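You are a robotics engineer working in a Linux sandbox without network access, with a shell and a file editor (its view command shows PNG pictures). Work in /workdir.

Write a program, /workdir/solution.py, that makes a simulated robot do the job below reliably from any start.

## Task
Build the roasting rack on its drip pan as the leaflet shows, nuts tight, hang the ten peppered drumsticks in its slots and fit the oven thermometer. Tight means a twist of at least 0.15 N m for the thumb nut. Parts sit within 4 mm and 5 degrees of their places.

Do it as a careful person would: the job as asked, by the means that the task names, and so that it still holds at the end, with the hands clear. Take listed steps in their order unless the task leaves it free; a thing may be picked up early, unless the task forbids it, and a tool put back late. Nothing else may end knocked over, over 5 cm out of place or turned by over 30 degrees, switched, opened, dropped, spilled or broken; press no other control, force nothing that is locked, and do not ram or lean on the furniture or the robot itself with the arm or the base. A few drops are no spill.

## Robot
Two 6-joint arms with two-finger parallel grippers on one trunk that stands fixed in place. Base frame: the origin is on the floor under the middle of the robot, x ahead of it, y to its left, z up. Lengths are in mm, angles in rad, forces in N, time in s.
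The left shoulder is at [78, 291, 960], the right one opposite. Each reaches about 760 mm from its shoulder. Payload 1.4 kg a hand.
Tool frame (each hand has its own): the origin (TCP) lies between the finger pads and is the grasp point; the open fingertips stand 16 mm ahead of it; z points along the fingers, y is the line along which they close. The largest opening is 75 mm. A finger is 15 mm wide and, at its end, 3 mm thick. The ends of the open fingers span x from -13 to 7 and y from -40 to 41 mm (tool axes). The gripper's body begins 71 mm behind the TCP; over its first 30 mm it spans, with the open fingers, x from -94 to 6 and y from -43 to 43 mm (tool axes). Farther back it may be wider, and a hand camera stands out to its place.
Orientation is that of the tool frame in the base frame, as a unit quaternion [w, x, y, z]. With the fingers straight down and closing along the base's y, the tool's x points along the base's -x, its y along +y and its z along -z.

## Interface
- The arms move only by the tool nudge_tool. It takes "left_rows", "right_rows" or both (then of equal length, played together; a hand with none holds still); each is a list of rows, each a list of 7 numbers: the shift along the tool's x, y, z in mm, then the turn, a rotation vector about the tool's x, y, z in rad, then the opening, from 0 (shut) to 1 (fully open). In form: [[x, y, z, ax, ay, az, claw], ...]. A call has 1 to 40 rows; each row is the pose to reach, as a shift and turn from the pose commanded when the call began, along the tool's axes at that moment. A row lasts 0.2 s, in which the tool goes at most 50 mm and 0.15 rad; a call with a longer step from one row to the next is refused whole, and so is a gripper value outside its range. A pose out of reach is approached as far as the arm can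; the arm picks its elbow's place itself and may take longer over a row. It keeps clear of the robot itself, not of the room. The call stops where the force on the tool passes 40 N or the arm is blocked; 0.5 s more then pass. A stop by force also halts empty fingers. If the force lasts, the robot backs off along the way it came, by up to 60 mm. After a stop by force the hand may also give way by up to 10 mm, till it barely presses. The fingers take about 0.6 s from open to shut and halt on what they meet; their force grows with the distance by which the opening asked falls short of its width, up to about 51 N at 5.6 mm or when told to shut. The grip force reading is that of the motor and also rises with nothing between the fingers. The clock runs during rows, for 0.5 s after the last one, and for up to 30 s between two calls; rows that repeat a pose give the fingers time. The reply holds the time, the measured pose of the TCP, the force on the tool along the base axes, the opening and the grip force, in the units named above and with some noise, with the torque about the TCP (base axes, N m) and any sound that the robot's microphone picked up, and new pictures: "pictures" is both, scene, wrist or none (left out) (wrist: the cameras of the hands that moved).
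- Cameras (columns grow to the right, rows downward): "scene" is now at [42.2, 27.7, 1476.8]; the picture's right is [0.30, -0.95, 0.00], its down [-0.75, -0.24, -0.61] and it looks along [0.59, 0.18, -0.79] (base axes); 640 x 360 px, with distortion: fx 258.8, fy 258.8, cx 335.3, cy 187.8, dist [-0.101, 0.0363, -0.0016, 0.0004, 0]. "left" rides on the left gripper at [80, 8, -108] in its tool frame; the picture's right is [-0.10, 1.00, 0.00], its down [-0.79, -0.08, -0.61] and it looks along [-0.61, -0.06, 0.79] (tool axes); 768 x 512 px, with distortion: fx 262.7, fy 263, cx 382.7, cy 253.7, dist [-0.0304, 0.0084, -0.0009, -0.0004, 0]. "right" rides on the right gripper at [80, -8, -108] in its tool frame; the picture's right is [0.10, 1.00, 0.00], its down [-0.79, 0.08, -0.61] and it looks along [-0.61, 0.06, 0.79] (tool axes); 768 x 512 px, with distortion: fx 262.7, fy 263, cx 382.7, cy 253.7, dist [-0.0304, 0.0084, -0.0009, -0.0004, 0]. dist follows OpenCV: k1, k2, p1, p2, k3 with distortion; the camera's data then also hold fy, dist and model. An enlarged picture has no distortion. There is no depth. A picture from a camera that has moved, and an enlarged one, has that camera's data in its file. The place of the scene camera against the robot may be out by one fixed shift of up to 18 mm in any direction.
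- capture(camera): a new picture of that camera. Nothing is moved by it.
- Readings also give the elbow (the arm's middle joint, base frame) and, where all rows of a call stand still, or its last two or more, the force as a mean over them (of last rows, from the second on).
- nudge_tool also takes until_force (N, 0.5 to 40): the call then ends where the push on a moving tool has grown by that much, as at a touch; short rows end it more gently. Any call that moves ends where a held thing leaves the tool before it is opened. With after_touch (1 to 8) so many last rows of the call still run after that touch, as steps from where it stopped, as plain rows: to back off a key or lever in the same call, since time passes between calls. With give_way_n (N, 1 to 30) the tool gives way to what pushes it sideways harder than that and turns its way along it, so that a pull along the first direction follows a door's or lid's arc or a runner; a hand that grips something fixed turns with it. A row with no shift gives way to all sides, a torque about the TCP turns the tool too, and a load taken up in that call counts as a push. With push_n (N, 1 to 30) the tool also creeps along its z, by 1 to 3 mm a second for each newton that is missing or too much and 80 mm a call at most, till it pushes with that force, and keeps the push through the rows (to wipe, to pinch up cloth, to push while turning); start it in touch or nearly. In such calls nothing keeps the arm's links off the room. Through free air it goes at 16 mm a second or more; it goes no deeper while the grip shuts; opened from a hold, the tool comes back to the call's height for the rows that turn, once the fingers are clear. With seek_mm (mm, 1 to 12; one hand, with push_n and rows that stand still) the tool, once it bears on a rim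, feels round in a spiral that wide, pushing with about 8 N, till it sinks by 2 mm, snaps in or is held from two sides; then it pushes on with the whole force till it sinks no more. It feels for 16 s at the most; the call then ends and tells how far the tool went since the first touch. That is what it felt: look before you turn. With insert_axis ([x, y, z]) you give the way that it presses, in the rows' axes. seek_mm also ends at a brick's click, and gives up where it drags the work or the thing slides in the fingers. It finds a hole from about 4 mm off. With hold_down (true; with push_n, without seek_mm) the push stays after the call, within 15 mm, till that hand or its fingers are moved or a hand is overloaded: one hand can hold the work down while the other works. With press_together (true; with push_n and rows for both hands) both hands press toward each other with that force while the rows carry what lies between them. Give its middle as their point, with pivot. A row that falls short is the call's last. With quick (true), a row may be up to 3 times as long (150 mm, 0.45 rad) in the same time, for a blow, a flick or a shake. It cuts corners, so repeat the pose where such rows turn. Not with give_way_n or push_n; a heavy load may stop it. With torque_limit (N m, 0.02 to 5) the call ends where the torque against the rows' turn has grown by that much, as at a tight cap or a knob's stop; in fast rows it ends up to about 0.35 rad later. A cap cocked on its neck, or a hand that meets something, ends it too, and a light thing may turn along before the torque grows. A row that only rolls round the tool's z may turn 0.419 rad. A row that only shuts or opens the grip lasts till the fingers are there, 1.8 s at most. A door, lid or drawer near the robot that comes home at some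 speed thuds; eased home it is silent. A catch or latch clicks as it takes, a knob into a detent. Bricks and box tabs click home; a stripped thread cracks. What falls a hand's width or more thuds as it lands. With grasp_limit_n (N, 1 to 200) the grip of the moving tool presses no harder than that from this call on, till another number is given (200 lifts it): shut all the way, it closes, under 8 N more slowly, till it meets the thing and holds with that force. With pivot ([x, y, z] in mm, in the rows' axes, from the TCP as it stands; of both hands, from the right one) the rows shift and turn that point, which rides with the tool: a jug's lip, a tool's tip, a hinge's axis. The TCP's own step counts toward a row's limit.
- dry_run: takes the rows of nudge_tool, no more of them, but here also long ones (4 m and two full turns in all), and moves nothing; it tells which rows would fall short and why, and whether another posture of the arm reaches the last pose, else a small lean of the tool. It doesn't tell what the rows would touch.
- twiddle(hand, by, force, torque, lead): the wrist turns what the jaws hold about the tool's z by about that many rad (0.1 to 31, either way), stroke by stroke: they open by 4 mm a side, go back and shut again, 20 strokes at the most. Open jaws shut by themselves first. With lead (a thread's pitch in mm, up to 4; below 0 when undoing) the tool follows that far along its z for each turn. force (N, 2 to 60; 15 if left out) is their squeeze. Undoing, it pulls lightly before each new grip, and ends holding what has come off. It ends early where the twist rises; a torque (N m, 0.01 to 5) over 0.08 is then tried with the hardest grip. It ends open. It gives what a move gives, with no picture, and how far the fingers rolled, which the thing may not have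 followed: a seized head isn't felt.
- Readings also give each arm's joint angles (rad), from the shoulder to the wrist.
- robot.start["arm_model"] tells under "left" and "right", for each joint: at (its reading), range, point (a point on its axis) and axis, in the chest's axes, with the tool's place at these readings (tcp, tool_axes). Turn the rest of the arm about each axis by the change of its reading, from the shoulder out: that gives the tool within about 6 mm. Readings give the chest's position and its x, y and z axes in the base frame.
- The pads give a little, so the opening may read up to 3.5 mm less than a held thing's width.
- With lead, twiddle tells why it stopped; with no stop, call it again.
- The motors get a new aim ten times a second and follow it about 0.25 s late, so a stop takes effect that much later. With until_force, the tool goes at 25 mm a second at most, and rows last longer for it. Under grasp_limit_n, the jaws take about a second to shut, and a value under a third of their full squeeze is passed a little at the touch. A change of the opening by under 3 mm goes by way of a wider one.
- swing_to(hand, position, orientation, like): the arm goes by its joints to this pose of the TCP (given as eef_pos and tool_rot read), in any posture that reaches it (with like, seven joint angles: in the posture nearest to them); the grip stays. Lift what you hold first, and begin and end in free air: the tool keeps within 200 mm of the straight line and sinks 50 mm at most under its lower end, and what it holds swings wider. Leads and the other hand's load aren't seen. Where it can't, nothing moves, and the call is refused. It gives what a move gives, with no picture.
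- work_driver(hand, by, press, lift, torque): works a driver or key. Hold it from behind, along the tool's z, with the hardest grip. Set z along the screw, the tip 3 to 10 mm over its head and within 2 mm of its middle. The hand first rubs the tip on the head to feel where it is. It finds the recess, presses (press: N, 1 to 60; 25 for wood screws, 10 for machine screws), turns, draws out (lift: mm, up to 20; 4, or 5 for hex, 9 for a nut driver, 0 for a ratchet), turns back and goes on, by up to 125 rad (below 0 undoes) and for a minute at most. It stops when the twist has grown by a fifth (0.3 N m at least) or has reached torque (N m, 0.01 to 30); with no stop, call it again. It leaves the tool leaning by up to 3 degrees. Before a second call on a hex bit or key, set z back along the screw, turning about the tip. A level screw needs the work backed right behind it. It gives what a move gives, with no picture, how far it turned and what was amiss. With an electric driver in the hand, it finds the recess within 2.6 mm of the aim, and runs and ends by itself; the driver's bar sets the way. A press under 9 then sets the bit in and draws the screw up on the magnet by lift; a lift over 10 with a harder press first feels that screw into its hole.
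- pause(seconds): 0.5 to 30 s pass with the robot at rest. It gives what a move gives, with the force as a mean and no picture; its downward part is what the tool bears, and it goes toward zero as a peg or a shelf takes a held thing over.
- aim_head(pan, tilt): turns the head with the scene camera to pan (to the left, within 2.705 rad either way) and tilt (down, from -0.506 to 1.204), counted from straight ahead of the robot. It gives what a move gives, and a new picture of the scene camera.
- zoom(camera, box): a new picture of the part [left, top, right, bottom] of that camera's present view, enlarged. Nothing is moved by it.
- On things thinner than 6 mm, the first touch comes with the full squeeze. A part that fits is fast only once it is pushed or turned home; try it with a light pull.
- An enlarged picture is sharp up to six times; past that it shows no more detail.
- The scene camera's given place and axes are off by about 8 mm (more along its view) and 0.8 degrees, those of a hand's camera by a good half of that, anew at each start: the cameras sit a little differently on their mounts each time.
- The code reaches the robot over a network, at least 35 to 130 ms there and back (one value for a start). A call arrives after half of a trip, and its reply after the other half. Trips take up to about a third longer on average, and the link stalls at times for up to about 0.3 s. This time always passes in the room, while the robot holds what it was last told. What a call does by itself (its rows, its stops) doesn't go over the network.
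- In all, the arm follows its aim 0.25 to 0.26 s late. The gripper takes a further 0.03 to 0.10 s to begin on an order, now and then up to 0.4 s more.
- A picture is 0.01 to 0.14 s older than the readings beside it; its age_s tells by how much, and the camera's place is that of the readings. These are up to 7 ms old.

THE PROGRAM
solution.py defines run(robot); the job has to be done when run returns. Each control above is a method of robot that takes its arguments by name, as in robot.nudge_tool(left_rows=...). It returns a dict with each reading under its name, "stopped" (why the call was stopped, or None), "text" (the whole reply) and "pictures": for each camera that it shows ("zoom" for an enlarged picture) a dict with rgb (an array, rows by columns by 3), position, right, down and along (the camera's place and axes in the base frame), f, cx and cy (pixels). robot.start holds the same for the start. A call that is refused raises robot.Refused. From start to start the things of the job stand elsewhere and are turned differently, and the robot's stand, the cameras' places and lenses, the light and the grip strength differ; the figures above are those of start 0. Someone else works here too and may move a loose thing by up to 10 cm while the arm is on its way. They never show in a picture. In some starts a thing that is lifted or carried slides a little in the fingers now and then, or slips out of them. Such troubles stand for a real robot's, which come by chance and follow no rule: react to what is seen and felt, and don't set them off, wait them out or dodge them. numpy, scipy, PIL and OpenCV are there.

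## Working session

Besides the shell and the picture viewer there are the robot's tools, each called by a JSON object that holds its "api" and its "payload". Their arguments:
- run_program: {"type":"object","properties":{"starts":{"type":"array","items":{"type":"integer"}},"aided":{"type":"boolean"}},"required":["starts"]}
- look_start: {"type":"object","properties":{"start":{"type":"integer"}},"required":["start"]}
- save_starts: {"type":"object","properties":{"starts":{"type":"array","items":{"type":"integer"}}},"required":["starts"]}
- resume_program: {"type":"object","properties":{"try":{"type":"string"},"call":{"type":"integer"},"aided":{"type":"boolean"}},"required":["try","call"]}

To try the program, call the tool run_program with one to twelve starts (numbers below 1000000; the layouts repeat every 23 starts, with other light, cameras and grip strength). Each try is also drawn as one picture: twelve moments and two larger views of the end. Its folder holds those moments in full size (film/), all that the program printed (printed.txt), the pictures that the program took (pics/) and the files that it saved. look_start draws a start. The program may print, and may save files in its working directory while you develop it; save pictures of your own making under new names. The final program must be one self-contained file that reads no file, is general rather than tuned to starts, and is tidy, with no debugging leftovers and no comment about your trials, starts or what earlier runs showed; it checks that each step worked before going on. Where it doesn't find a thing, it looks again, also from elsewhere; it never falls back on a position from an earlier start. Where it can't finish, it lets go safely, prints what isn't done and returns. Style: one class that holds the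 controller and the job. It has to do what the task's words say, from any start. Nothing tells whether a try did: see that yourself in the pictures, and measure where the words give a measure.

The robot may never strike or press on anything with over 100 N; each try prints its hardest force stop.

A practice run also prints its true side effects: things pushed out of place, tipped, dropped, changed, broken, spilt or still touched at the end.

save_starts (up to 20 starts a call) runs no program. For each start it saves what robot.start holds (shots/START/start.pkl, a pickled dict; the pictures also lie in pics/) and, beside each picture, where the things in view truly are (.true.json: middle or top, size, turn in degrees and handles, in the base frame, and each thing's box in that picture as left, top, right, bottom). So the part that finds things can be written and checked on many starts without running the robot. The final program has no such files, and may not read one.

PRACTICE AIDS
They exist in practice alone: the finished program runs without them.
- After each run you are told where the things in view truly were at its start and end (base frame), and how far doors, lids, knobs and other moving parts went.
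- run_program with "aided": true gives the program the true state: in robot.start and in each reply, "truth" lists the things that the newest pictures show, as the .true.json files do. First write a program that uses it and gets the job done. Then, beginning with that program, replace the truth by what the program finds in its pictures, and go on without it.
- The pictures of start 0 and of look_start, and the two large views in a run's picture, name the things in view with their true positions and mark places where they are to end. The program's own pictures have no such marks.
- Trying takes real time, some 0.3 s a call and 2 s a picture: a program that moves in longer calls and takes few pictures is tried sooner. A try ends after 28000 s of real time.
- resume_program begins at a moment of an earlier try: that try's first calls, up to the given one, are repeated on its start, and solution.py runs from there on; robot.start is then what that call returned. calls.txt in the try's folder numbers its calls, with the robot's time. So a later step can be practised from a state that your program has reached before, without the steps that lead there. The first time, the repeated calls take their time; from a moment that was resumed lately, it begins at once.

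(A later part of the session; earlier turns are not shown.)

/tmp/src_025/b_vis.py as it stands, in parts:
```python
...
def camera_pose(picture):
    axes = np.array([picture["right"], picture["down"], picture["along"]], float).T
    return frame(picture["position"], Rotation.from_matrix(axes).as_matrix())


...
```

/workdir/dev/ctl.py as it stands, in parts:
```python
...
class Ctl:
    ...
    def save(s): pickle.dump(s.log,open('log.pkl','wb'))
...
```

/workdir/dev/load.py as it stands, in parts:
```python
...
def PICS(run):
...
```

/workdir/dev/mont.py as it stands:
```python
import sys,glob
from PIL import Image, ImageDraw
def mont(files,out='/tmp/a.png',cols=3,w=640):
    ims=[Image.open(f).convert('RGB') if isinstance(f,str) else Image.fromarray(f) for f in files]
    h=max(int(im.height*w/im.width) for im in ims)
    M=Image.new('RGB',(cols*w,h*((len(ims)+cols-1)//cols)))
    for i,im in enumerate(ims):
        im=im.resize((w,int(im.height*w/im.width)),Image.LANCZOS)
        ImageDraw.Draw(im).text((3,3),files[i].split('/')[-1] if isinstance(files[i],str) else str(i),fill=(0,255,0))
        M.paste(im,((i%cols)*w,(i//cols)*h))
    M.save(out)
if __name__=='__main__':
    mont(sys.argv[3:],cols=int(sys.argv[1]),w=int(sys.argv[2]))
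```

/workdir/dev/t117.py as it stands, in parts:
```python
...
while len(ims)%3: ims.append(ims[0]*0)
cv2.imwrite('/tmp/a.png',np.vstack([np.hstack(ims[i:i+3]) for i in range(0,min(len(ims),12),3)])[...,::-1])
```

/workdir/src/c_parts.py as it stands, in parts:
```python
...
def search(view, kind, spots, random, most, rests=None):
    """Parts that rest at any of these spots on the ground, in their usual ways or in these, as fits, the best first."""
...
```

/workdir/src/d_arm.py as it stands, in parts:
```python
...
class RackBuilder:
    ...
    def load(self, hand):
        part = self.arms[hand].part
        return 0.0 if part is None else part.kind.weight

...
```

```bash
cd /workdir/dev; cat > t130.py <<'E'
import numpy as np
D={
299:((439,130,-90),[(495,176),(386,172),(549,175),(441,176),(333,173),(549,85),(437,87),(494,87),(384,87),(330,88)],[(298,86),(583,86),(298,176)],(440,129)),
302:((444,31,-90),[(553,77),(444,76),(499,76),(390,74),(334,75),(551,-14),(498,-11),(442,-10),(389,-12),(338,-15)],[(301,-14),(300,76),(586,-12)],(444,32)),
306:((390,130,-90),[(391,176),(283,174),(498,174),(337,174),(445,174),(496,86),(388,87),(444,87),(334,87),(284,86)],[(247,175),(248,85),(533,85)],(390,131)),
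307:((497,37,-87),[(603,85),(495,82),(548,84),(443,79),(390,73),(605,-4),(499,-6),(551,-5),(443,-10),(392,-10)],[(638,87),(641,-2),(353,76),(356,-14)],(498,38)),
309:((490,-21,-90),[(596,25),(489,24),(543,26),(437,24),(382,25),(599,-66),(492,-63),(544,-64),(437,-66),(381,-65)],[(634,24),(347,-65),(632,-65),(346,25)],(490,-20)),
310:((490,-20,-90),[(596,25),(490,25),(545,25),(438,24),(383,25),(597,-66),(491,-61),(545,-63),(438,-65),(384,-62)],[(634,24),(347,-65),(347,25)],(491,-20)),
311:((489,-70,-90),[(595,-23),(490,-24),(543,-25),(437,-23),(383,-26),(598,-114),(490,-114),(544,-115),(436,-113),(383,-114)],[(633,-25),(347,-24),(633,-115),(347,-114)],(490,-71)),
313:((440,-20,-90),[(547,25),(442,26),(495,26),(387,23),(333,25),(547,-64),(439,-61),(494,-67),(386,-65),(333,-66)],[(583,-64),(297,-64),(584,25),(298,26)],(441,-20)),
314:((489,-71,-89),[(596,-25),(490,-28),(542,-25),(436,-25),(382,-28),(596,-116),(487,-115),(541,-114),(433,-117),(379,-117)],[(631,-114),(631,-25),(345,-27),(345,-117)],(490,-71)),
316:((491,30,-90),[(598,75),(491,75),(546,74),(436,76),(382,75),(596,-15),(491,-14),(546,-13),(439,-14),(382,-13)],[(634,74),(633,-15),(347,76),(347,-14)],(492,30)),
318:((491,-20,-90),[(598,24),(490,24),(543,25),(435,24),(382,25),(599,-66),(492,-66),(547,-67),(437,-66),(382,-65)],[(634,24),(633,-65),(347,26),(347,-65)],(491,-19)),
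321:((389,80,-90),[(281,124),(389,122),(442,122),(334,121),(497,124),(283,36),(497,35),(445,35),(391,36),(337,37)],[(247,34),(247,124)],(389,79))}
S=np.array([(x,y) for x in (108,54,0,-54,-108) for y in (44.5,-44.5)]); C=np.array([(x,y) for x in (143,-143) for y in (45,-45)])
for s,(p,d,l,t) in D.items():
    yaw=np.radians(p[2]+90) if s not in(307,) else np.radians(2.3)
    R=np.array([[np.cos(yaw),-np.sin(yaw)],[np.sin(yaw),np.cos(yaw)]]); loc=lambda q:(np.array(q,float)-p[:2])@R
    e=np.linalg.norm(loc(d)[:,None]-S,axis=2); el=np.linalg.norm(loc(l)[:,None]-C,axis=2).min(1)
    print(s,'slots',len(set(e.argmin(1))),'drum max %.1f'%e.min(1).max(),'legs %.1f'%el.max(),'therm %.1f'%np.linalg.norm(loc(t)))
E
python t130.py; cd ../runs; for d in 026_*; do echo $d $(cmp $d/solution.py ../solution.py && echo same) $(ls $d | tr '\n' ' '); done; head -3 026_start306/calls.txt; grep -i "stop\|left the\|thud" 026_*/calls.txt | head -20; python -c "
from PIL import Image; print(Image.open('026_start306/film.png').size)"; ls 026_start306/film
```

```text
299 slots 10 drum max 2.7 legs 2.2 therm 1.4
302 slots 10 drum max 4.0 legs 2.2 therm 1.0
306 slots 10 drum max 2.5 legs 1.0 therm 1.0
307 slots 10 drum max 4.9 legs 0.7 therm 1.4
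309 slots 10 drum max 3.2 legs 1.4 therm 1.0
310 slots 10 drum max 3.6 legs 1.4 therm 1.0
311 slots 10 drum max 3.2 legs 1.4 therm 1.4
313 slots 10 drum max 3.6 legs 1.4 therm 1.0
314 slots 10 drum max 3.0 legs 2.3 therm 1.0
316 slots 10 drum max 3.0 legs 1.4 therm 1.0
318 slots 10 drum max 3.2 legs 1.4 therm 1.0
321 slots 10 drum max 3.6 legs 1.4 therm 1.0
026_start299 same calls.txt film film.png pics printed.txt solution.py
026_start302 same calls.txt film film.png pics printed.txt solution.py
026_start306 same calls.txt film film.png pics printed.txt solution.py
026_start307 same calls.txt film film.png pics printed.txt solution.py
026_start309 same calls.txt film film.png pics printed.txt solution.py
026_start310 same calls.txt film film.png pics printed.txt solution.py
026_start311 same calls.txt film film.png pics printed.txt solution.py
026_start313 same calls.txt film film.png pics printed.txt solution.py
026_start314 same calls.txt film film.png pics printed.txt solution.py
026_start316 same calls.txt film film.png pics printed.txt solution.py
026_start318 same calls.txt film film.png pics printed.txt solution.py
026_start321 same calls.txt film film.png pics printed.txt solution.py
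1 1.2 s nudge_tool
2 2.5 s nudge_tool
3 5.9 s nudge_tool
(1280, 1000)
00_0s.png
01_2268s.png
02_2391s.png
03_2473s.png
04_2605s.png
05_2627s.png
06_2648s.png
07_2682s.png
08_2689s.png
09_2696s.png
10_2709s.png
11_2715s.png
```

View /workdir/runs/026_start306/film.png

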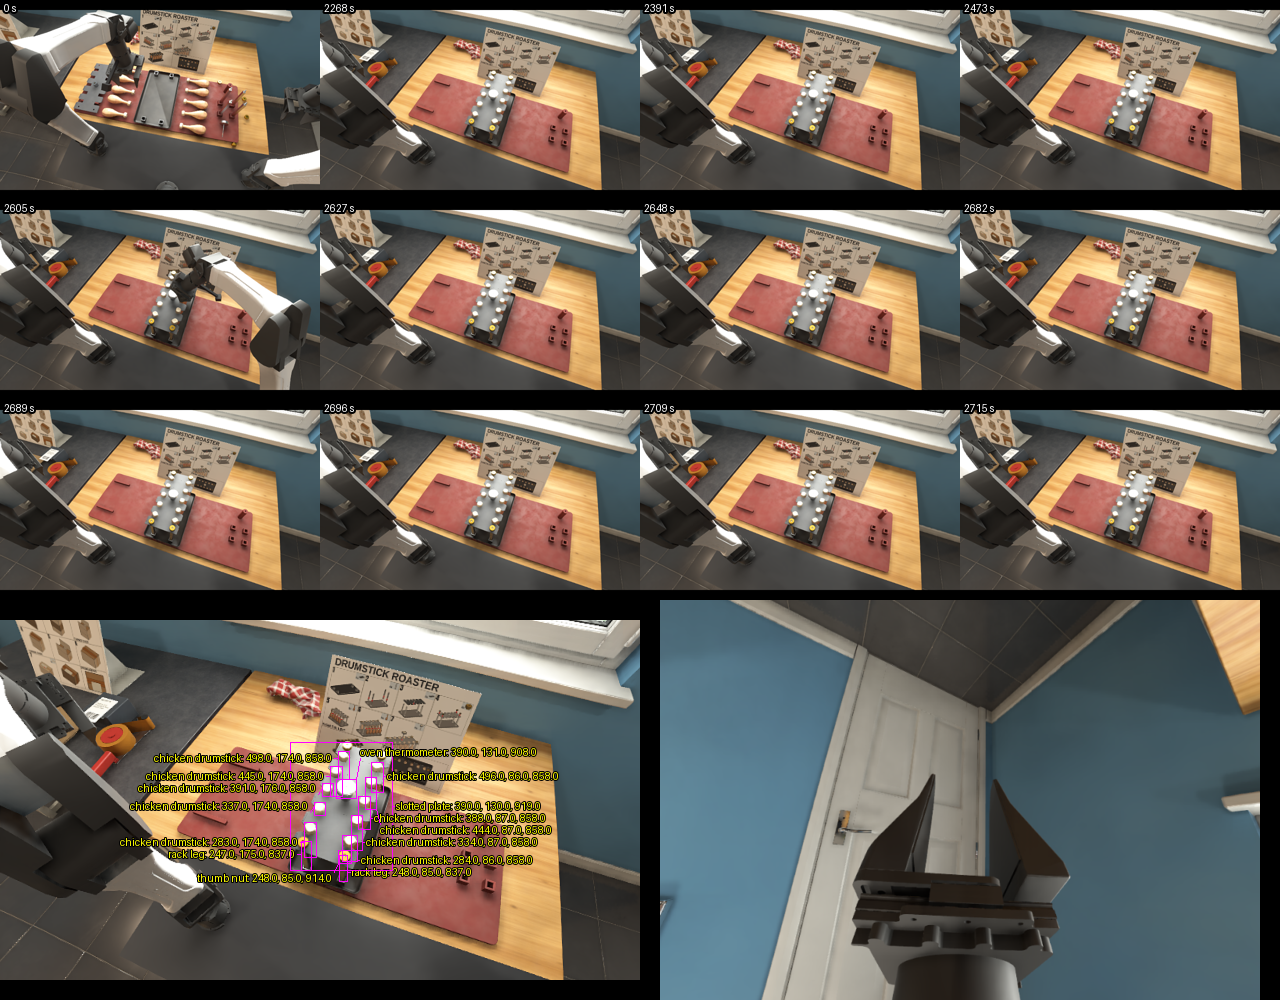

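```bash
cd /workdir/dev; cat >> t130.py <<'E'
print()
A=[]
for s,(p,d,l,t) in D.items():
    # plate pose from its middle, the thermometer and the legs
    q=np.array(l,float); nom=C[np.linalg.norm((q-p[:2])[:,None]-C,axis=2).argmin(1)]
    q=np.vstack([q,[p[:2]]*3,t]); nom=np.vstack([nom,np.zeros((4,2))])
    a,b=nom-nom.mean(0),q-q.mean(0); yaw=np.arctan2((a[:,0]*b[:,1]-a[:,1]*b[:,0]).sum(),(a*b).sum())
    R=np.array([[np.cos(yaw),-np.sin(yaw)],[np.sin(yaw),np.cos(yaw)]]); c=q.mean(0)-R@nom.mean(0)
    L=(np.array(d,float)-c)@R; k=np.linalg.norm(L[:,None]-S,axis=2).argmin(0); o=(L[k]-S)*np.c_[np.ones(10),np.sign(S[:,1])]; A.append(o)
    print(s,'yaw %.1f'%np.degrees(yaw),'max %.1f'%np.linalg.norm(o,axis=1).max(),' '.join('%4.1f,%4.1f|'%tuple(x) for x in o))
A=np.array(A); print('mean        ',' '.join('%4.1f,%4.1f|'%tuple(x) for x in A.mean(0))); print('std         ',' '.join('%4.1f,%4.1f|'%tuple(x) for x in A.std(0))); print(S.tolist())
print(A.mean((0,1)),A.std((0,1)))
E
python t130.py | tail -18; cat t112.py; grep -n "^DRUMSTICK" -A12 ../src/c_parts.py; sed -n '/^def fit_in_place/,/^def [a-z_]*(.*view, hold/p' ../src/c_parts.py | head -40; cat ../runs/026_start307/printed.txt; ls ../runs/026_start307/pics | tail -8;  ls ../runs/026_start307/pics | wc -l
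```

```text
321 slots 10 drum max 3.6 legs 1.4 therm 1.0

299 yaw -0.1 max 3.1  1.1, 0.4|  1.2, 0.6|  1.1, 1.3|  0.2,-1.3|  1.1, 1.2| -2.8,-1.2|  0.1,-2.8| -1.8,-1.2|  1.1,-1.9| -1.8,-2.1|
302 yaw 0.3 max 3.5  1.6, 0.3| -0.9, 1.6|  1.6,-0.4|  0.1,-1.7|  0.6,-0.0| -1.9,-3.0|  0.6,-1.7| -0.9,-1.3| -1.4,-0.4|  2.1, 1.4|
306 yaw 0.1 max 2.6 -0.1,-0.8| -2.2,-0.2|  0.9,-0.7| -0.2,-1.3|  0.9, 1.3| -2.2,-1.3|  0.9,-0.6| -2.2,-1.4|  0.9,-0.6|  1.8,-0.4|
307 yaw 2.3 max 4.9 -0.3,-0.7| -1.8, 0.8| -1.3, 0.4| -1.8,-0.4| -0.3, 0.5|  0.2,-1.5|  1.6,-0.4| -1.9, 0.3|  2.4,-4.3|  1.1,-1.7|
309 yaw -0.1 max 3.0 -2.0, 1.2|  1.2, 0.8| -1.0, 2.1|  0.2,-1.1| -1.0,-0.0|  2.2,-2.0|  1.0,-0.1|  1.2, 1.1|  0.0, 0.8| -0.8, 0.2|
310 yaw -0.2 max 3.8 -2.4, 1.0| -1.1, 1.0|  0.6, 0.9|  0.9,-1.9| -0.4, 0.7|  0.9,-3.7|  1.6,-0.5|  1.9, 0.5|  0.6, 0.4|  1.9,-2.4|
311 yaw -0.2 max 3.9 -2.8, 2.7|  0.5,-0.7| -0.8, 0.5|  0.5, 0.5|  0.2, 1.4|  0.5,-0.4|  1.2, 2.2|  0.5,-1.2|  1.2,-1.0|  1.5,-0.0|
313 yaw -0.1 max 3.4 -1.5, 0.4| -1.3,-0.4|  0.5, 1.3| -0.3, 2.7|  1.5, 1.1| -1.3,-3.1|  0.5,-2.0| -0.3, 1.0|  0.5,-0.2|  0.7, 2.2|
314 yaw 0.5 max 2.5 -0.3, 0.5| -1.0, 1.5| -0.3, 0.9| -2.0,-1.0|  1.7,-1.6| -2.0,-0.4|  1.7, 1.8| -2.0, 1.2|  1.7,-0.8| -2.0, 0.8|
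316 yaw -0.3 max 2.5 -1.0, 0.9| -2.5, 0.1|  1.0,-0.3|  1.5,-1.7|  0.0, 0.4|  0.5,-0.4| -1.0, 1.1|  2.5,-0.1| -1.0,-0.2| -0.5,-0.8|
318 yaw -0.2 max 3.5 -0.8,-0.2|  0.5, 1.2| -1.8, 0.6|  2.5, 2.4| -0.8,-0.6|  1.5, 1.6| -1.8,-0.8|  0.5, 1.8| -0.8,-0.0| -0.5, 1.0|
321 yaw 0.3 max 3.2 -0.1,-0.7| -0.5, 0.7| -1.1,-2.5|  1.5, 0.5| -0.1,-2.2|  1.5,-0.8| -1.1,-3.0|  1.5,-2.0| -0.1, 0.3|  1.5,-1.3|
mean         -0.7, 0.4| -0.7, 0.6| -0.0, 0.4|  0.3,-0.3|  0.3, 0.2| -0.2,-1.3|  0.4,-0.6| -0.1,-0.1|  0.4,-0.7|  0.4,-0.3|
std           1.3, 1.0|  1.2, 0.7|  1.1, 1.1|  1.2, 1.5|  0.8, 1.1|  1.6, 1.4|  1.1, 1.6|  1.6, 1.2|  1.1, 1.3|  1.4, 1.4|
[[108.0, 44.5], [108.0, -44.5], [54.0, 44.5], [54.0, -44.5], [0.0, 44.5], [0.0, -44.5], [-54.0, 44.5], [-54.0, -44.5], [-108.0, 44.5], [-108.0, -44.5]]
[ 0.00863551 -0.17537377] [1.33206511 1.37549122]
import re,glob,ast,sys,numpy as np
al=[]
for f in sorted(glob.glob('/workdir/runs/%s*/log.txt'%sys.argv[1])):
    L=open(f).read().split('\n'); l=[x for x in L if 'FINAL' in x]
    if not l: continue
    g=ast.literal_eval('['+re.sub(r'\] \[','],[',l[0].split('FINAL ')[1])+']')
    dr,th,nut,leg,pl=g; c=np.array(pl[0][0]); a=np.radians(pl[0][1]+90); R=np.array([[np.cos(a),np.sin(a)],[-np.sin(a),np.cos(a)]])
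    out=[]
    for p,yaw,tilt in dr:
        if abs(p[2]-858)>3: continue
        q=R@(np.array(p)-c)[:2]; sx=np.round(q[0]/54)*54; d=(q[0]-sx,abs(q[1])-44.5); al.append(d); out.append('%+.1f,%+.1f%s'%(*d,'!' if np.hypot(*d)>3.3 else ''))
    print(f.split('/')[-2][4:],' '.join(out),'tilt',max(t for _,_,t in dr))
al=np.array(al); print(al.mean(0),al.std(0),np.sort(np.hypot(*al.T))[-10:].round(1))
154:DRUMSTICK = kind_of("drumstick", count=10,
155-                    outline=turned(((-114, 8), (-108, 16.7), (-98, 21.4), (-86, 23.4), (-74, 22.2), (-62, 18.7), (-48, 14), (-34, 9.5),
156-                                    (-22, 7.4), (-8, 6.9), (-1, 7), (0, 11), (3.5, 14.2), (11.7, 14.2), (16, 10.5)),
157-                                   ((-114, 8), (0, 11), (16, 10.5)), 0.855),
158-                    solids=((8, (4, 4, 0), 9), (-20, (0, 0, 16), 7), (-55, (0, 0, 5), 15), (-86, (0, 0, 5), 22)),
159-                    tint=pale, middle=-80, reach=12, tinted=0.5, busy=16, landmark=5,
160-                    rests=((93, 18.5, range(0, 360, 6)), (0, 34, [0])), wobble=0.008,
161-                    grips=[(0, KNUCKLE, 28, 8, 0)] + [(3, -84, 48 + abs(tilt) / 4, 4, 14 + abs(tilt) / 9, tilt) for tilt in (0, 18, -18, 36, -36)],
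162-                    weight=0.1, match=0.32, squeeze=4.5, lift=6, roll_cost=60,
163-                    doubt=(2, 7, 0.4, 0.012, 0.012, 0.25), tolerance=2.8, plain=0.27)
164-# A drumstick has least far to swing in the fingers if its thick end lies on the camera's side.
165:DRUMSTICK.holds.costs += 8 * (DRUMSTICK.holds.tools[:, 2, 0] > 0) * (DRUMSTICK.holds.heights == KNUCKLE)
166-THERMOMETER = kind_of("thermometer", solids=((33, (0, 0, 31), 2.5), (73, (13, 13, 0), 7)),
167-                      outline=turned(((0, 0.5), (4, 2), (66, 2), (68, 22), (79.2, 22)), ((68, 22), (79.2, 22), (80.3, 19.7))),
168-                      tint=grey, middle=73, reach=22, tinted=0.05, busy=14, distinct=0.39,
169-                      rests=((72, 23, range(0, 360, 8)), (90, 22, range(0, 360, 8)), (180, 7, [0]), (63, 28, range(0, 360, 8)),
170-                             (160, 13, range(0, 360, 30))), wobble=0.05,
171-                      grips=((1, 74, 44, 6, 0), (1, 74, 44, 12, 0.8), (0, 55, 4, 12, 2), (0, 45, 4, 9, 0.5), (0, 25, 4, 9, 1),
172-                             (0, 8, 4, 11, 3), *((0, height, 4, depth, tilt / 3, side * tilt) for side in (-1, 1)
173-                                                 for tilt, height, depth in ((21, 18, 13), (28, 25, 13), (35, 22, 14.5)))),
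174-                      weight=0.04, lift=80,
175-                      depth=STEM_LENGTH, mouth=turned(((-BOSS_HEIGHT, BOSS_RADIUS), (0, BOSS_RADIUS)), ((0, BOSS_RADIUS), (0, 2.6))),
176-                      hover=14, tries=3, end_on_cost=3, doubt=(0.8, 0.8, 2.5, 0.02, 0.02, 0.01))
177-POST = kind_of("post", outline=turned(((0, 12), (70, 12)), ((70, 12), (70, 3.5))), solids=((32, (3, 3, 28), 10),),
def fit_in_place(view, kind, pose, boxes, random):
    """Fits a part that should be in its place on the rack; the fit also has a score of how plainly it shows."""
    eye, doubt = view.pose[:3, 3], np.array(kind.doubt)

    def shown(at):
        edges = part_edges(kind, at, eye, 2)
        return edges[in_sight(eye, edges[:, :3], boxes) & (edges[:, 2] > PLATE_TOP - 2 if kind.on_top else True)]

    edges, shifts = shown(pose), random.uniform(-3, 3, (1500, 3)) * doubt[:3]
    if len(edges) < 12:
        return Record(pose=pose, score=0)
    for blur in (1.4, 0.7):
        field = edge_field(view.soft, blur * view.scale)
        scores = edge_scores(view, field, edges_at(frame(shifts), edges[::len(edges) // 150 + 1])) - 0.003 * np.linalg.norm(shifts, axis=1)
        best = shifts[np.argsort(-scores)[:20]]
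        shifts = best[random.integers(20, size=400)] + random.normal(size=(400, 3)) * np.minimum(doubt[:3] / 2, 1)
    fit = fit_part([view], kind, shifted(pose, best[0]), np.minimum(doubt, 2), boxes, (3, 2, 2))
    fit.score = edge_scores(view, field, shown(fit.pose)[None])[0]
    if kind is DRUMSTICK:
        # The knuckle is lighter than the plate between the slots.
        spots = placed(fit.pose, ring_edges((0, 0, 14), 7, 24)[:, :3]), np.array(grid(pose[0, 3] + np.array([-27, 27]), pose[1, 3] * np.linspace(0.4, 1.3, 9), [PLATE_TOP])).T
        knuckle, plate = (np.median(sample(view.soft, project(view, each))[:, 1]) for each in spots)
        fit.score *= knuckle > 1.08 * plate
    return fit


def standing_leg(view, stand, play):
    """The pose of a leg at a stand, in which it can lean by so much; None if it does not show. Only its top is grey: its sides mirror."""
    edges = LEG.outline(placed(inverse(stand), [view.pose[:3, 3]])[0], 1.5)
    poses = stand @ frame(axes=turn(np.array(grid(*[np.arange(-play, play + 0.001, 0.004)] * 2, [0])).T))
    tops = placed(poses, np.array(grid((-4, 0, 4), (-4, 0, 4), [LEG_LENGTH])).T)
    poses = poses[grey(sample(view.soft, project(view, tops)) + 4).mean(1) > 0.75]
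    on_top, field = edges[:, 2] > LEG_LENGTH - 1, edge_field(view.soft, 1)
    scores = sum(edge_scores(view, field, edges_at(poses, edges[some])) for some in (on_top, ~on_top & (edges[:, 2] > 35)))
    return poses[scores.argmax()] if scores.max(initial=0) > 0.5 else None


def lying_leg(view, pose):
    """A lying leg's pose, with the stud at the end where it shows; None unless it is grey all along and, but for the pan, not beside."""
    along = placed(pose, np.linspace(8, LEG_LENGTH - 8, 16)[:, None] * UP) + 5 * UP
The rack is built, with its nuts tight, the drumsticks hung and the thermometer fitted.
975_zoom.json
975_zoom.png
976_zoom.json
976_zoom.png
996_right.json
996_right.png
997_zoom.json
997_zoom.png
874
```

View /workdir/runs/026_start307/film.png

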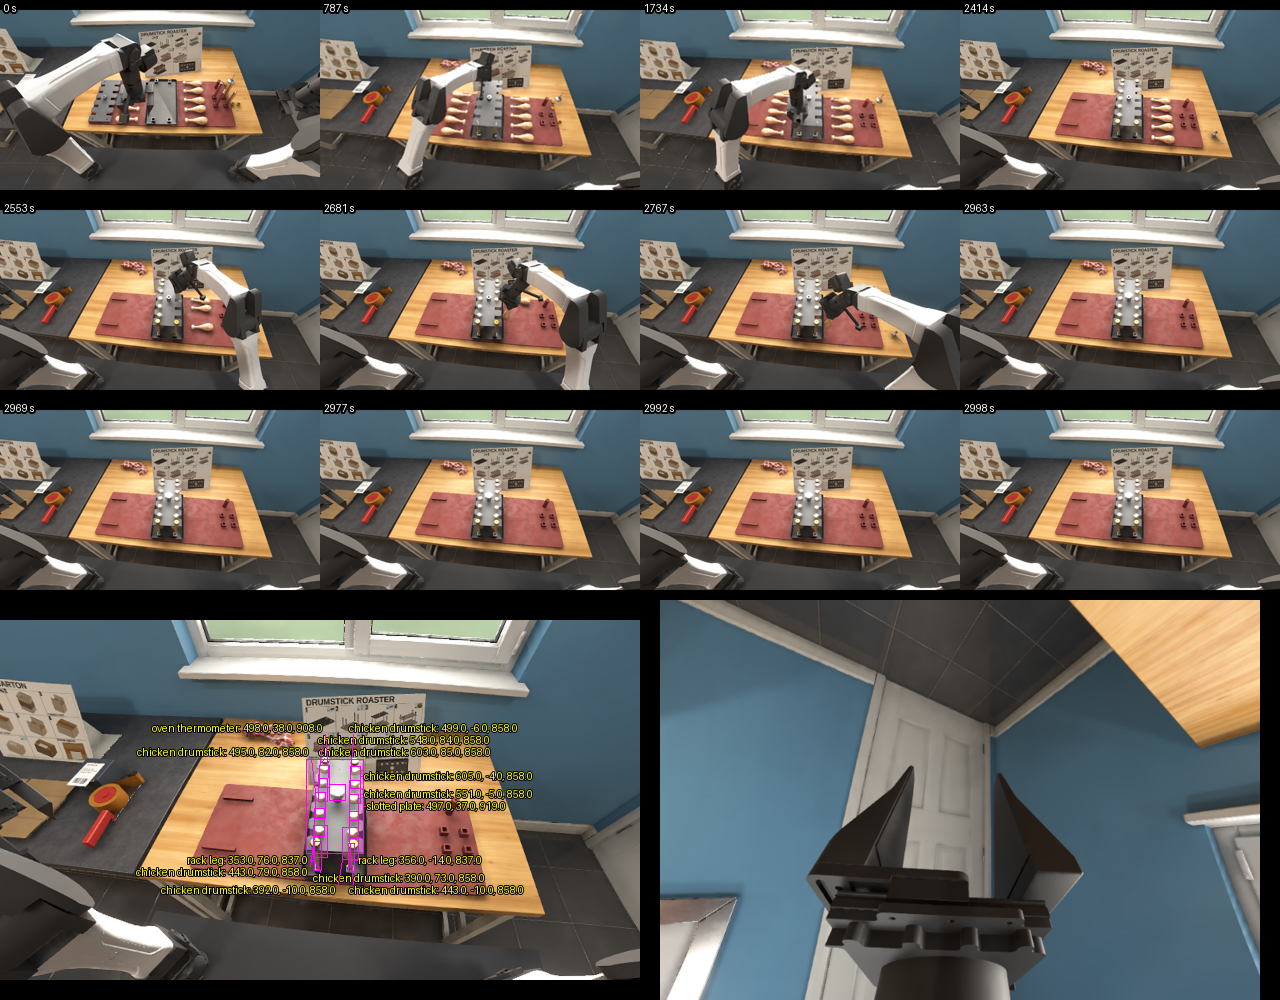

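```bash
cd /workdir/dev; cat > t131.py <<'E'
from load import *
from PIL import Image
run='026_start307'
idx,get=PICS(run); T={int(l.split()[0]):l.split()[1] for l in open(f'/workdir/runs/{run}/calls.txt')}
target=np.array([390,73,915.])
sel=[]
for n,f in idx.items():
    if 'zoom' in f and float(T[n])>2150:
        p=json.load(open(f'/workdir/runs/{run}/pics/'+f[:-4]+'.json'))
        pose=camera_pose(p); loc=(target-pose[:3,3])@pose[:3,:3]; u=np.array([p['cx'],p['cy']])+p['f']*loc[:2]/loc[2]
        head=pose[2,3]>1400; size=np.array([640,360] if head else [768,512])
        if (u>0).all() and (u<size).all() and p['f']>(1100 if head else 500): sel.append((n,T[n],head,round(p['f'])))
print(sel)
ims=[]
for n,t,h,f in sel[-16:]:
    im=cv2.resize(get(n)['rgb'],(480,300)); cv2.putText(im,f'{n} {t}s',(5,20),0,0.7,(0,255,0),2); ims.append(im)
while len(ims)%4: ims.append(0*ims[0])
Image.fromarray(np.vstack([np.hstack(ims[i:i+4]) for i in range(0,len(ims),4)])).save('/tmp/a.png')
E
python t131.py; tail -75 ../runs/026_start307/calls.txt | awk '{printf "%s:%s:%s ",$1,$2,$4}'
```

```text
[(1028, '2150.7', np.True_, 1310), (1104, '2290.2', np.True_, 1319), (1127, '2332.7', np.True_, 1316), (1174, '2414.2', np.True_, 1311), (1177, '2418.7', np.False_, 888), (1296, '2618.1', np.True_, 1319), (1299, '2623.3', np.False_, 597), (1348, '2705.3', np.True_, 1318), (1399, '2789.4', np.True_, 1311), (1472, '2969.8', np.True_, 1308), (1475, '2971.3', np.True_, 1310), (1484, '2975.9', np.True_, 1319), (1487, '2977.5', np.True_, 1316), (1490, '2979.0', np.True_, 1311), (1493, '2983.5', np.False_, 909), (1503, '2992.8', np.True_, 1319), (1506, '2994.4', np.True_, 1316), (1509, '2996.1', np.True_, 1311)]
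1438:2925.1:nudge_tool 1439:2928.1:nudge_tool 1440:2934.2:nudge_tool 1441:2934.2:capture 1442:2934.3:zoom 1443:2934.7:zoom 1444:2935.8:nudge_tool 1445:2936.7:nudge_tool 1446:2939.3:nudge_tool 1447:2941.8:nudge_tool 1448:2944.4:nudge_tool 1449:2946.2:nudge_tool 1450:2947.8:nudge_tool 1451:2949.3:nudge_tool 1452:2950.9:nudge_tool 1453:2952.5:nudge_tool 1454:2953.5:nudge_tool 1455:2954.4:nudge_tool 1456:2956.2:nudge_tool 1457:2961.8:nudge_tool 1458:2962.8:aim_head 1459:2962.9:zoom 1460:2963.3:zoom 1461:2964.4:aim_head 1462:2964.5:zoom 1463:2964.9:zoom 1464:2966.3:aim_head 1465:2966.3:zoom 1466:2966.7:zoom 1467:2967.8:aim_head 1468:2967.9:zoom 1469:2968.2:zoom 1470:2969.3:aim_head 1471:2969.4:zoom 1472:2969.8:zoom 1473:2970.9:aim_head 1474:2970.9:zoom 1475:2971.3:zoom 1476:2972.4:aim_head 1477:2972.4:zoom 1478:2972.8:zoom 1479:2973.9:aim_head 1480:2974.0:zoom 1481:2974.3:zoom 1482:2975.4:aim_head 1483:2975.6:zoom 1484:2975.9:zoom 1485:2977.1:aim_head 1486:2977.1:zoom 1487:2977.5:zoom 1488:2978.6:aim_head 1489:2978.7:zoom 1490:2979.0:zoom 1491:2983.3:nudge_tool 1492:2983.3:capture 1493:2983.5:zoom 1494:2987.8:nudge_tool 1495:2988.8:aim_head 1496:2988.9:zoom 1497:2989.4:zoom 1498:2990.5:aim_head 1499:2990.6:zoom 1500:2991.1:zoom 1501:2992.2:aim_head 1502:2992.3:zoom 1503:2992.8:zoom 1504:2993.9:aim_head 1505:2994.0:zoom 1506:2994.4:zoom 1507:2995.6:aim_head 1508:2995.7:zoom 1509:2996.1:zoom 1510:2997.2:aim_head 1511:2997.3:zoom 1512:2997.6:zoom 
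```

View /tmp/a.png

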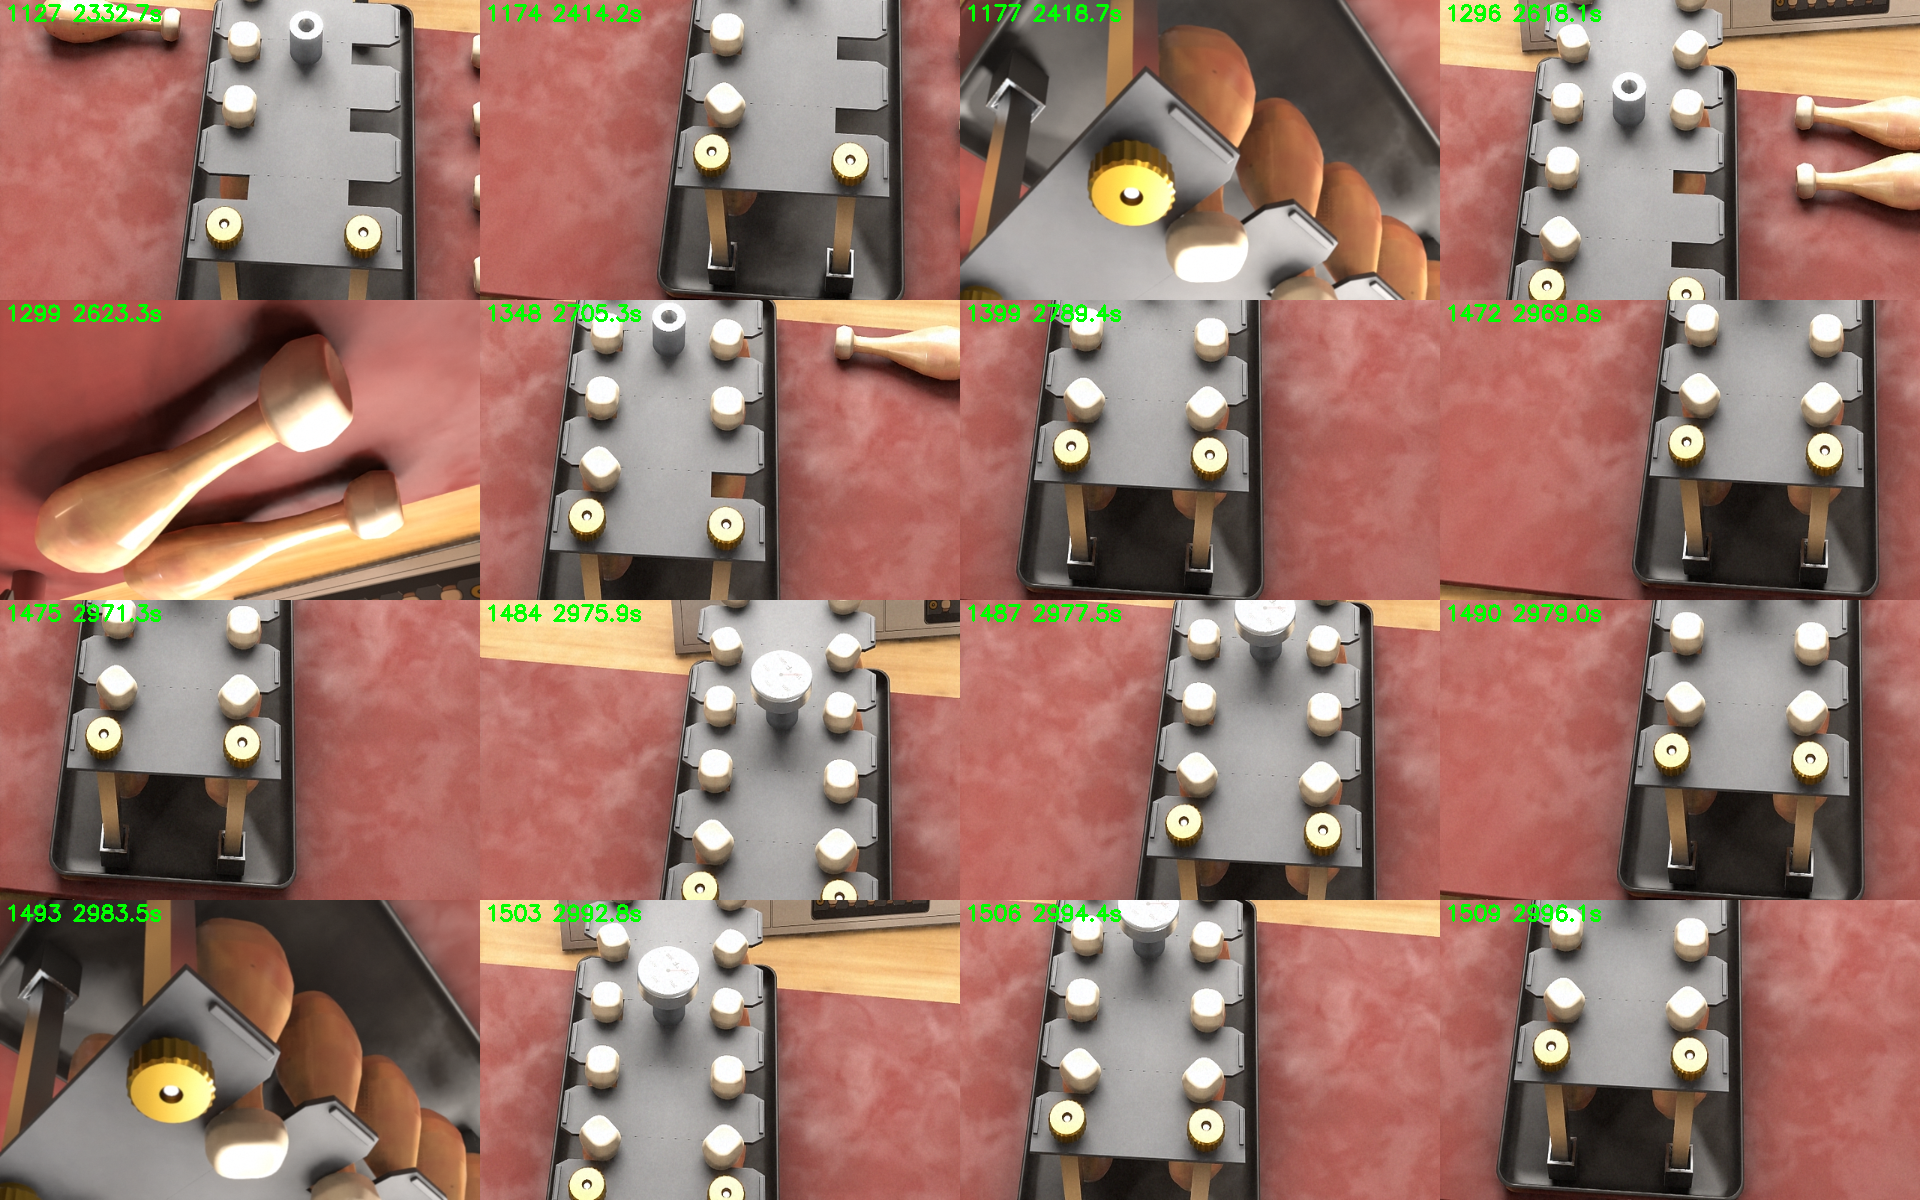

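```bash
cd /workdir/dev; grep -h "fitted drumstick" ../runs/025_start231/log.txt | head -8 | cut -c1-330; for r in $(ls ../runs | cut -d_ -f1 | uniq); do n=$(ls -d ../runs/${r}_* | wc -l); echo $r $n $(cat ../runs/${r}_*/log.txt 2>/dev/null | grep "END real" | sed 's/\[[0-9]* //; s/s\] END real/:/; s/ cpu.*//; s/ //g' | sort -n | tail -3 | tr '\n' ' '); done | tail -16; cat t112.py >/dev/null; python t112.py 025
```

```text
[693 1419s]   fitted drumstick scene 0.38 [107.2  43.3 906.1] off [-0.8 -1.2 -0.9] [-0.1 -0.2  4.2] TRUE [([107.0, 43.0, 858.0], -38.0, 0)]
[720 1469s]   fitted drumstick scene 0.32 [ 55.   44.5 907.6] off [1.  0.  0.6] [-0.1 -0.2  0.4] TRUE [([56.0, 45.0, 858.0], -90.0, 0)]
[744 1515s]   fitted drumstick scene 0.36 [  0.6  44.9 908. ] off [0.6 0.4 1. ] [ 0.  -0.2  1.6] TRUE [([2.0, 45.0, 858.0], -90.0, 0)]
[771 1561s]   fitted drumstick scene 0.39 [-54.7  41.2 907.7] off [-0.7 -3.3  0.7] [ 0.  -0.2  7.9] TRUE [([-54.0, 41.0, 858.0], -91.0, 0)]
[774 1566s]   fitted drumstick left 0.47 [-55.1  42.1 907.8] off [-1.1 -2.4  0.8] [-0.4 -0.3 -4.6] TRUE [([-54.0, 41.0, 858.0], -91.0, 0)]
[804 1615s]   fitted drumstick scene 0.36 [-110.    40.5  908.1] off [-2.  -4.   1.1] [  0.4  -0.1 -16.6] TRUE [([-109.0, 42.0, 858.0], -46.0, 0)]
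[807 1620s]   fitted drumstick left 0.44 [-109.3   43.2  907.8] off [-1.3 -1.3  0.8] [  0.6  -0.9 -18.3] TRUE [([-109.0, 42.0, 858.0], -46.0, 0)]
[833 1669s]   fitted drumstick scene 0.40 [105.6 -47.8 906.5] off [-2.4 -3.3 -0.5] [ 0.1 -0.2 -4.8] TRUE [([106.0, -48.0, 858.0], 39.0, 0)]
011 10 352:771 369:648 397:879
012 1
013 1 632:749
014 12 1001:2307 1001:2369 1002:2248
015 3 204:243 205:252 215:262
016 3 66:77 75:80 79:85
017 12 1618:3978 1654:3960 1660:3830
018 12 2214:4374 2225:4420 2242:4423
019 1
020 12 3469:6866 3705:7135 3710:7444
021 6 273:561 338:664 378:697
022 8 142:265 145:268 172:330
023 12 2302:4626 2303:4199 2303:4432
024 12 1183:2288 1184:2243 1211:2315
025 12 2746:5833 3029:6465 3094:6373
026 12
start231 -1.0,-1.5 +2.0,+0.5 +2.0,+0.5 +0.0,-2.5 -1.0,-2.5 +0.0,+2.5 -1.0,-1.5 -2.0,-1.5 -1.0,-0.5 +0.0,-3.5! tilt 0
start232 +1.0,+0.3 +1.0,+0.5 -0.0,-1.7 +1.0,-0.5 +2.0,+0.7 -2.9,+3.6! -1.8,-2.5 -0.9,+2.6 -1.9,-0.6 -0.8,-2.7 tilt 0
start234 +1.0,+0.6 +2.0,+0.5 +2.0,+1.6 +0.0,-1.6 +2.0,-1.6 -1.9,-3.6! +0.1,-0.5 -1.9,-0.6 -1.9,-2.4 -1.9,+0.7 tilt 0
start235 -1.8,+0.4 -0.8,-0.5 -1.7,-0.6 -1.8,-1.5 -2.8,-1.4 -2.2,-0.3 +0.8,-1.5 +0.8,+2.6 +1.8,-0.6 -0.2,+1.4 tilt 0
start236 -0.9,-0.4 +0.1,-0.6 -0.9,-0.6 +0.1,-2.4 +0.1,-0.5 +2.0,-0.4 +2.0,+1.6 +2.0,+0.5 +0.0,-0.6 +1.0,-0.6 tilt 0
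start239 +2.0,+1.5 +0.0,+1.5 +1.0,+1.5 tilt 93
start240  tilt 93
start243 -3.1,-0.2 -1.1,+0.5 -2.1,-0.4 -1.1,-1.6 +0.9,+1.2 -0.9,+1.2 +1.1,+1.5 +1.1,+1.4 +2.1,-0.4 -0.9,-0.2 tilt 0
start246 -3.0,-0.5 -1.0,-0.5 -2.0,-0.5 -2.0,+0.5 +0.0,+0.5 +0.0,-1.5 -1.0,-1.5 -1.0,-0.5 +1.0,+0.5 -1.0,+0.5 tilt 0
start248 +0.0,-2.5 +0.0,-2.5 +2.0,-1.5 +0.0,-2.5 +2.0,-3.5! +0.0,-0.5 +0.0,-0.5 +0.0,-0.5 +0.0,+2.5 -1.0,-1.5 tilt 0
start250 -3.0,+0.5 +0.0,-1.5 +1.0,+2.5 +1.0,+0.5 +0.0,-0.5 +2.0,+2.5 -2.0,-2.5 -2.0,-1.5 +0.0,+0.5 -1.0,-1.5 tilt 0
start251 -2.0,-1.5 +3.0,-0.5 -1.0,+0.5 +2.0,+0.5 +3.0,-0.5 -1.0,+1.5 -1.0,+1.5 +0.0,+2.5 +0.0,-0.5 +2.0,+0.5 tilt 0
[-0.14982456 -0.27831204] [1.47827436 1.49574794] [3.1 3.1 3.1 3.1 3.2 3.2 3.5 4.  4.1 4.7]
```

```bash
cd /workdir/dev; cat > t132.py <<'E'
import re,glob,ast,numpy as np
np.set_printoptions(precision=2,suppress=True,linewidth=170)
rows=[]
for f in sorted(glob.glob('/workdir/runs/02[035]_*/log.txt')):
    prev=None
    for l in open(f):
        m=re.search(r'\[(\d+) \d+s\]\s+fitted drumstick (\w+) (-?[\d.]+) \[(.*?)\] off \[(.*?)\].*TRUE (.*)',l)
        if not m: continue
        n,cam,sc=int(m[1]),m[2],float(m[3]); p=np.array(m[4].split(),float); tr=ast.literal_eval(m[6])
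        tr=[t for t in tr if abs(t[0][2]-858)<3 and np.hypot(*(np.array(t[0][:2])-p[:2]))<12]
        if not tr: prev=None; continue
        t=np.array(tr[0][0][:2]); goal=np.array([np.round(t[0]/54)*54,44.5*np.sign(t[1])]); s=np.array([1,np.sign(t[1])])
        r=dict(run=f.split('/')[-2],n=n,cam=cam,sc=sc,p=(p[:2]-goal)*s,z=p[2]-907,t=(t-goal)*s,goal=goal,hand=None)
        if cam=='scene': rows.append(r); prev=r
        elif prev and n-prev['n']<6 and (prev['goal']==goal).all(): prev['hand']=r
ok=[r for r in rows if r['sc']>0.27]
e=np.array([r['p']-r['t'] for r in ok]); print('head',len(ok),'of',len(rows),e.mean(0),e.std(0),np.percentile(np.hypot(*e.T),[50,90,97,100]))
for x in (108,54,0,-54,-108):
    e=np.array([np.r_[r['p']-r['t'],r['z']] for r in ok if r['goal'][0]==x]); print(' x',x,len(e),e.mean(0),e.std(0))
H=[r for r in rows if r['hand'] and r['hand']['sc']>0.27]
e=np.array([r['hand']['p']-r['t'] for r in H]); print('hand',len(H),e.mean(0),e.std(0),np.percentile(np.hypot(*e.T),[50,90,97,100]))
B=[r for r in H if r['sc']>0.27]
for w in (0,0.3,0.5,0.7,1):
    e=np.array([w*r['p']+(1-w)*r['hand']['p']-r['t'] for r in B]); print('w head',w,len(B),e.mean(0),np.sqrt((e**2).mean(0)),np.percentile(np.hypot(*e.T),[50,90,97,100]))
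print('accepted by hand though doubted by head:')
for r in B:
    mh,mk=np.hypot(np.hypot(*r['p']),r['z']),np.hypot(np.hypot(*r['hand']['p']),r['hand']['z'])
    if mk<3.2 and r['run'][:3]=='025': print(r['run'],r['n'],r['goal'],'head',r['p'],'%.1f'%mh,'hand',r['hand']['p'],'%.1f'%mk,'true',r['t'],'%.1f'%np.hypot(*r['t']))
print('accepted by head, true >3.4:')
for r in ok:
    if not r['hand'] and np.hypot(*r['t'])>3.4 and np.hypot(np.hypot(*r['p']),r['z'])<4.5 and r['run'][:3]=='025': print(r['run'],r['n'],r['goal'],r['p'],'%.1f'%r['z'],r['t'])
import pickle; pickle.dump(rows,open('/tmp/rows.pkl','wb'))
E
python t132.py
```

```text
head 629 of 638 [-1.15  0.16] [1.61 1.02] [1.4  3.71 5.48 7.91]
 x 108 127 [-0.67  0.02 -0.22] [1.16 0.82 0.55]
 x 54 121 [-1.02  0.04  0.24] [1.28 0.83 0.62]
 x 0 129 [-1.22  0.25  0.43] [1.44 0.94 0.49]
 x -54 136 [-1.34  0.59  0.38] [1.84 1.04 0.53]
 x -108 116 [-1.53 -0.13  0.62] [2.03 1.25 0.64]
hand 140 [-1.39 -0.12] [1.5  1.23] [1.75 3.8  4.95 6.89]
w head 0 135 [-1.37 -0.17] [2.01 1.2 ] [1.75 3.73 4.52 6.89]
w head 0.3 135 [-1.5  -0.14] [2.14 1.01] [1.52 3.93 4.89 6.27]
w head 0.5 135 [-1.58 -0.12] [2.27 0.96] [1.39 4.2  5.08 6.46]
w head 0.7 135 [-1.66 -0.1 ] [2.42 1.  ] [1.43 4.48 5.63 6.65]
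w head 1 135 [-1.78 -0.07] [2.68 1.19] [1.58 5.17 6.8  7.11]
accepted by hand though doubted by head:
025_start231 771 [-54.   44.5] head [-0.7 -3.3] 3.4 hand [-1.1 -2.4] 2.8 true [ 0.  -3.5] 3.5
025_start231 804 [-108.    44.5] head [-2. -4.] 4.6 hand [-1.3 -1.3] 2.0 true [-1.  -2.5] 2.7
025_start231 1096 [-108.    44.5] head [-1.5 -4.5] 4.8 hand [-1.1 -1.5] 2.0 true [-1.  -2.5] 2.7
025_start231 1106 [ 54.  -44.5] head [-2.9 -0.6] 3.0 hand [-1.4 -2. ] 2.6 true [-2.  -1.5] 2.5
025_start232 954 [-108.    44.5] head [ 0.1 -2.6] 2.8 hand [ 0.1 -0.2] 1.0 true [ 1.1 -2. ] 2.3
025_start232 1189 [-108.    44.5] head [ 1.  -3.2] 3.4 hand [-0.1 -0.6] 0.7 true [ 1.1 -2. ] 2.3
025_start234 1201 [-54.  -44.5] head [-3.2 -1.9] 3.7 hand [-1.7 -2.7] 3.2 true [ 0.9 -1.4] 1.7
025_start234 1265 [-108.   -44.5] head [-4.   1.6] 4.4 hand [-1.   1.3] 1.8 true [0.9 1.7] 1.9
025_start234 1410 [-108.    44.5] head [-0.4 -2.9] 3.2 hand [ 1.8 -1.6] 2.7 true [ 4.8 -2.6] 5.5
025_start234 1433 [-108.   -44.5] head [-3.9  1.7] 4.3 hand [-2.5  0.3] 2.5 true [0.9 1.7] 1.9
025_start236 753 [-108.    44.5] head [-1.2 -2.7] 3.2 hand [-0.3 -0.7] 1.5 true [ 0.  -2.5] 2.5
025_start236 806 [ 54.  -44.5] head [0.6 2.6] 2.8 hand [0.2 2.2] 2.7 true [2.  1.5] 2.5
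025_start236 999 [-108.    44.5] head [-2.1 -4. ] 4.8 hand [-1.2 -1.3] 1.9 true [ 2.4 -2.5] 3.5
025_start236 1009 [ 54.  -44.5] head [0.1 3. ] 3.3 hand [0.3 2.1] 2.5 true [4.3 1.7] 4.6
025_start239 934 [108.   44.5] head [-1.5  2.2] 3.0 hand [-1.2  2.3] 2.8 true [-2.   2.5] 3.2
025_start243 931 [108.   44.5] head [-2.8 -1. ] 3.0 hand [-1.6 -0.2] 2.0 true [-2.  -0.5] 2.1
025_start243 957 [54.  44.5] head [-2.2 -1.8] 2.9 hand [-2.5 -1.3] 2.8 true [-1.  -1.5] 1.8
025_start243 1450 [-108.   -44.5] head [-3.   0.1] 3.1 hand [-1.7 -1. ] 2.4 true [ 2.8 -0.5] 2.8
025_start248 730 [108.   44.5] head [ 0.7 -3.2] 3.3 hand [ 1.3 -2.2] 2.6 true [ 2.  -3.5] 4.0
025_start248 953 [ 54.  -44.5] head [-2.4 -2.1] 3.2 hand [-2.2 -2. ] 3.0 true [-2.  -1.5] 2.5
025_start248 1168 [108.   44.5] head [ 1.2 -3.1] 3.3 hand [ 1.1 -2.2] 2.6 true [ 2.  -3.5] 4.0
025_start248 1221 [108.   44.5] head [ 0.4 -3.3] 3.5 hand [ 1.  -2.1] 2.5 true [ 2.  -3.5] 4.0
025_start250 1192 [-54.  -44.5] head [-0.3  2.7] 2.9 hand [-0.4  2.1] 2.4 true [0.  1.5] 1.5
accepted by head, true >3.4:
025_start231 968 [-108.   -44.5] [-1.1 -2.1] 0.9 [ 0.  -3.5]
025_start231 1119 [-108.   -44.5] [-1.4 -2. ] 1.1 [ 0.  -3.5]
025_start232 983 [108.  -44.5] [-1.   1.4] -1.2 [-2.2  2.6]
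025_start232 1196 [108.  -44.5] [-1.8  1.8] -0.3 [-2.2  2.6]
025_start234 1337 [108.   44.5] [ 0.2 -0.4] 0.5 [ 3.8 -0.4]
025_start234 1340 [54.  44.5] [0.5 0.5] 1.2 [4.8 0.6]
025_start234 1343 [ 0.  44.5] [ 0.6 -0.3] 0.7 [ 4.8 -0.5]
025_start234 1346 [-54.   44.5] [-0.6 -1.1] -0.8 [ 2.8 -2.6]
025_start234 1349 [-108.    44.5] [-0.2 -2.7] 0.7 [ 4.8 -2.6]
025_start234 1398 [108.   44.5] [ 0.  -0.4] 0.8 [ 3.8 -0.4]
025_start234 1401 [54.  44.5] [1.1 0.5] 0.5 [4.8 0.6]
025_start234 1404 [ 0.  44.5] [ 0.7 -0.4] 0.8 [ 4.8 -0.5]
025_start234 1407 [-54.   44.5] [-1.5 -1.5] 0.8 [ 2.8 -2.6]
025_start235 1189 [ 54.  -44.5] [0.4 2.4] -0.4 [1.  3.5]
025_start235 1501 [ 54.  -44.5] [0.1 2.7] 0.6 [1.  3.5]
025_start236 1006 [108.  -44.5] [ 1.1 -0.7] 0.5 [ 4.3 -0.3]
025_start236 1016 [  0.  -44.5] [1.  0.4] 0.3 [4.3 0.6]
025_start243 1435 [-108.    44.5] [-1.   0.6] 0.3 [4.6 1.5]
025_start243 1441 [ 54.  -44.5] [0.3 1.9] 1.1 [4.8 1.1]
025_start243 1444 [  0.  -44.5] [-0.1  2.7] 0.0 [4.8 1.2]
025_start243 1447 [-54.  -44.5] [ 0.1 -0. ] 0.3 [ 5.8 -0.7]
025_start248 781 [ 0.  44.5] [ 1.2 -2.5] -0.1 [ 1.  -3.5]
025_start250 921 [108.  -44.5] [0.5 1.9] 0.7 [2.  3.5]
025_start250 1183 [108.  -44.5] [1.3 2.6] 0.6 [2.  3.5]
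```

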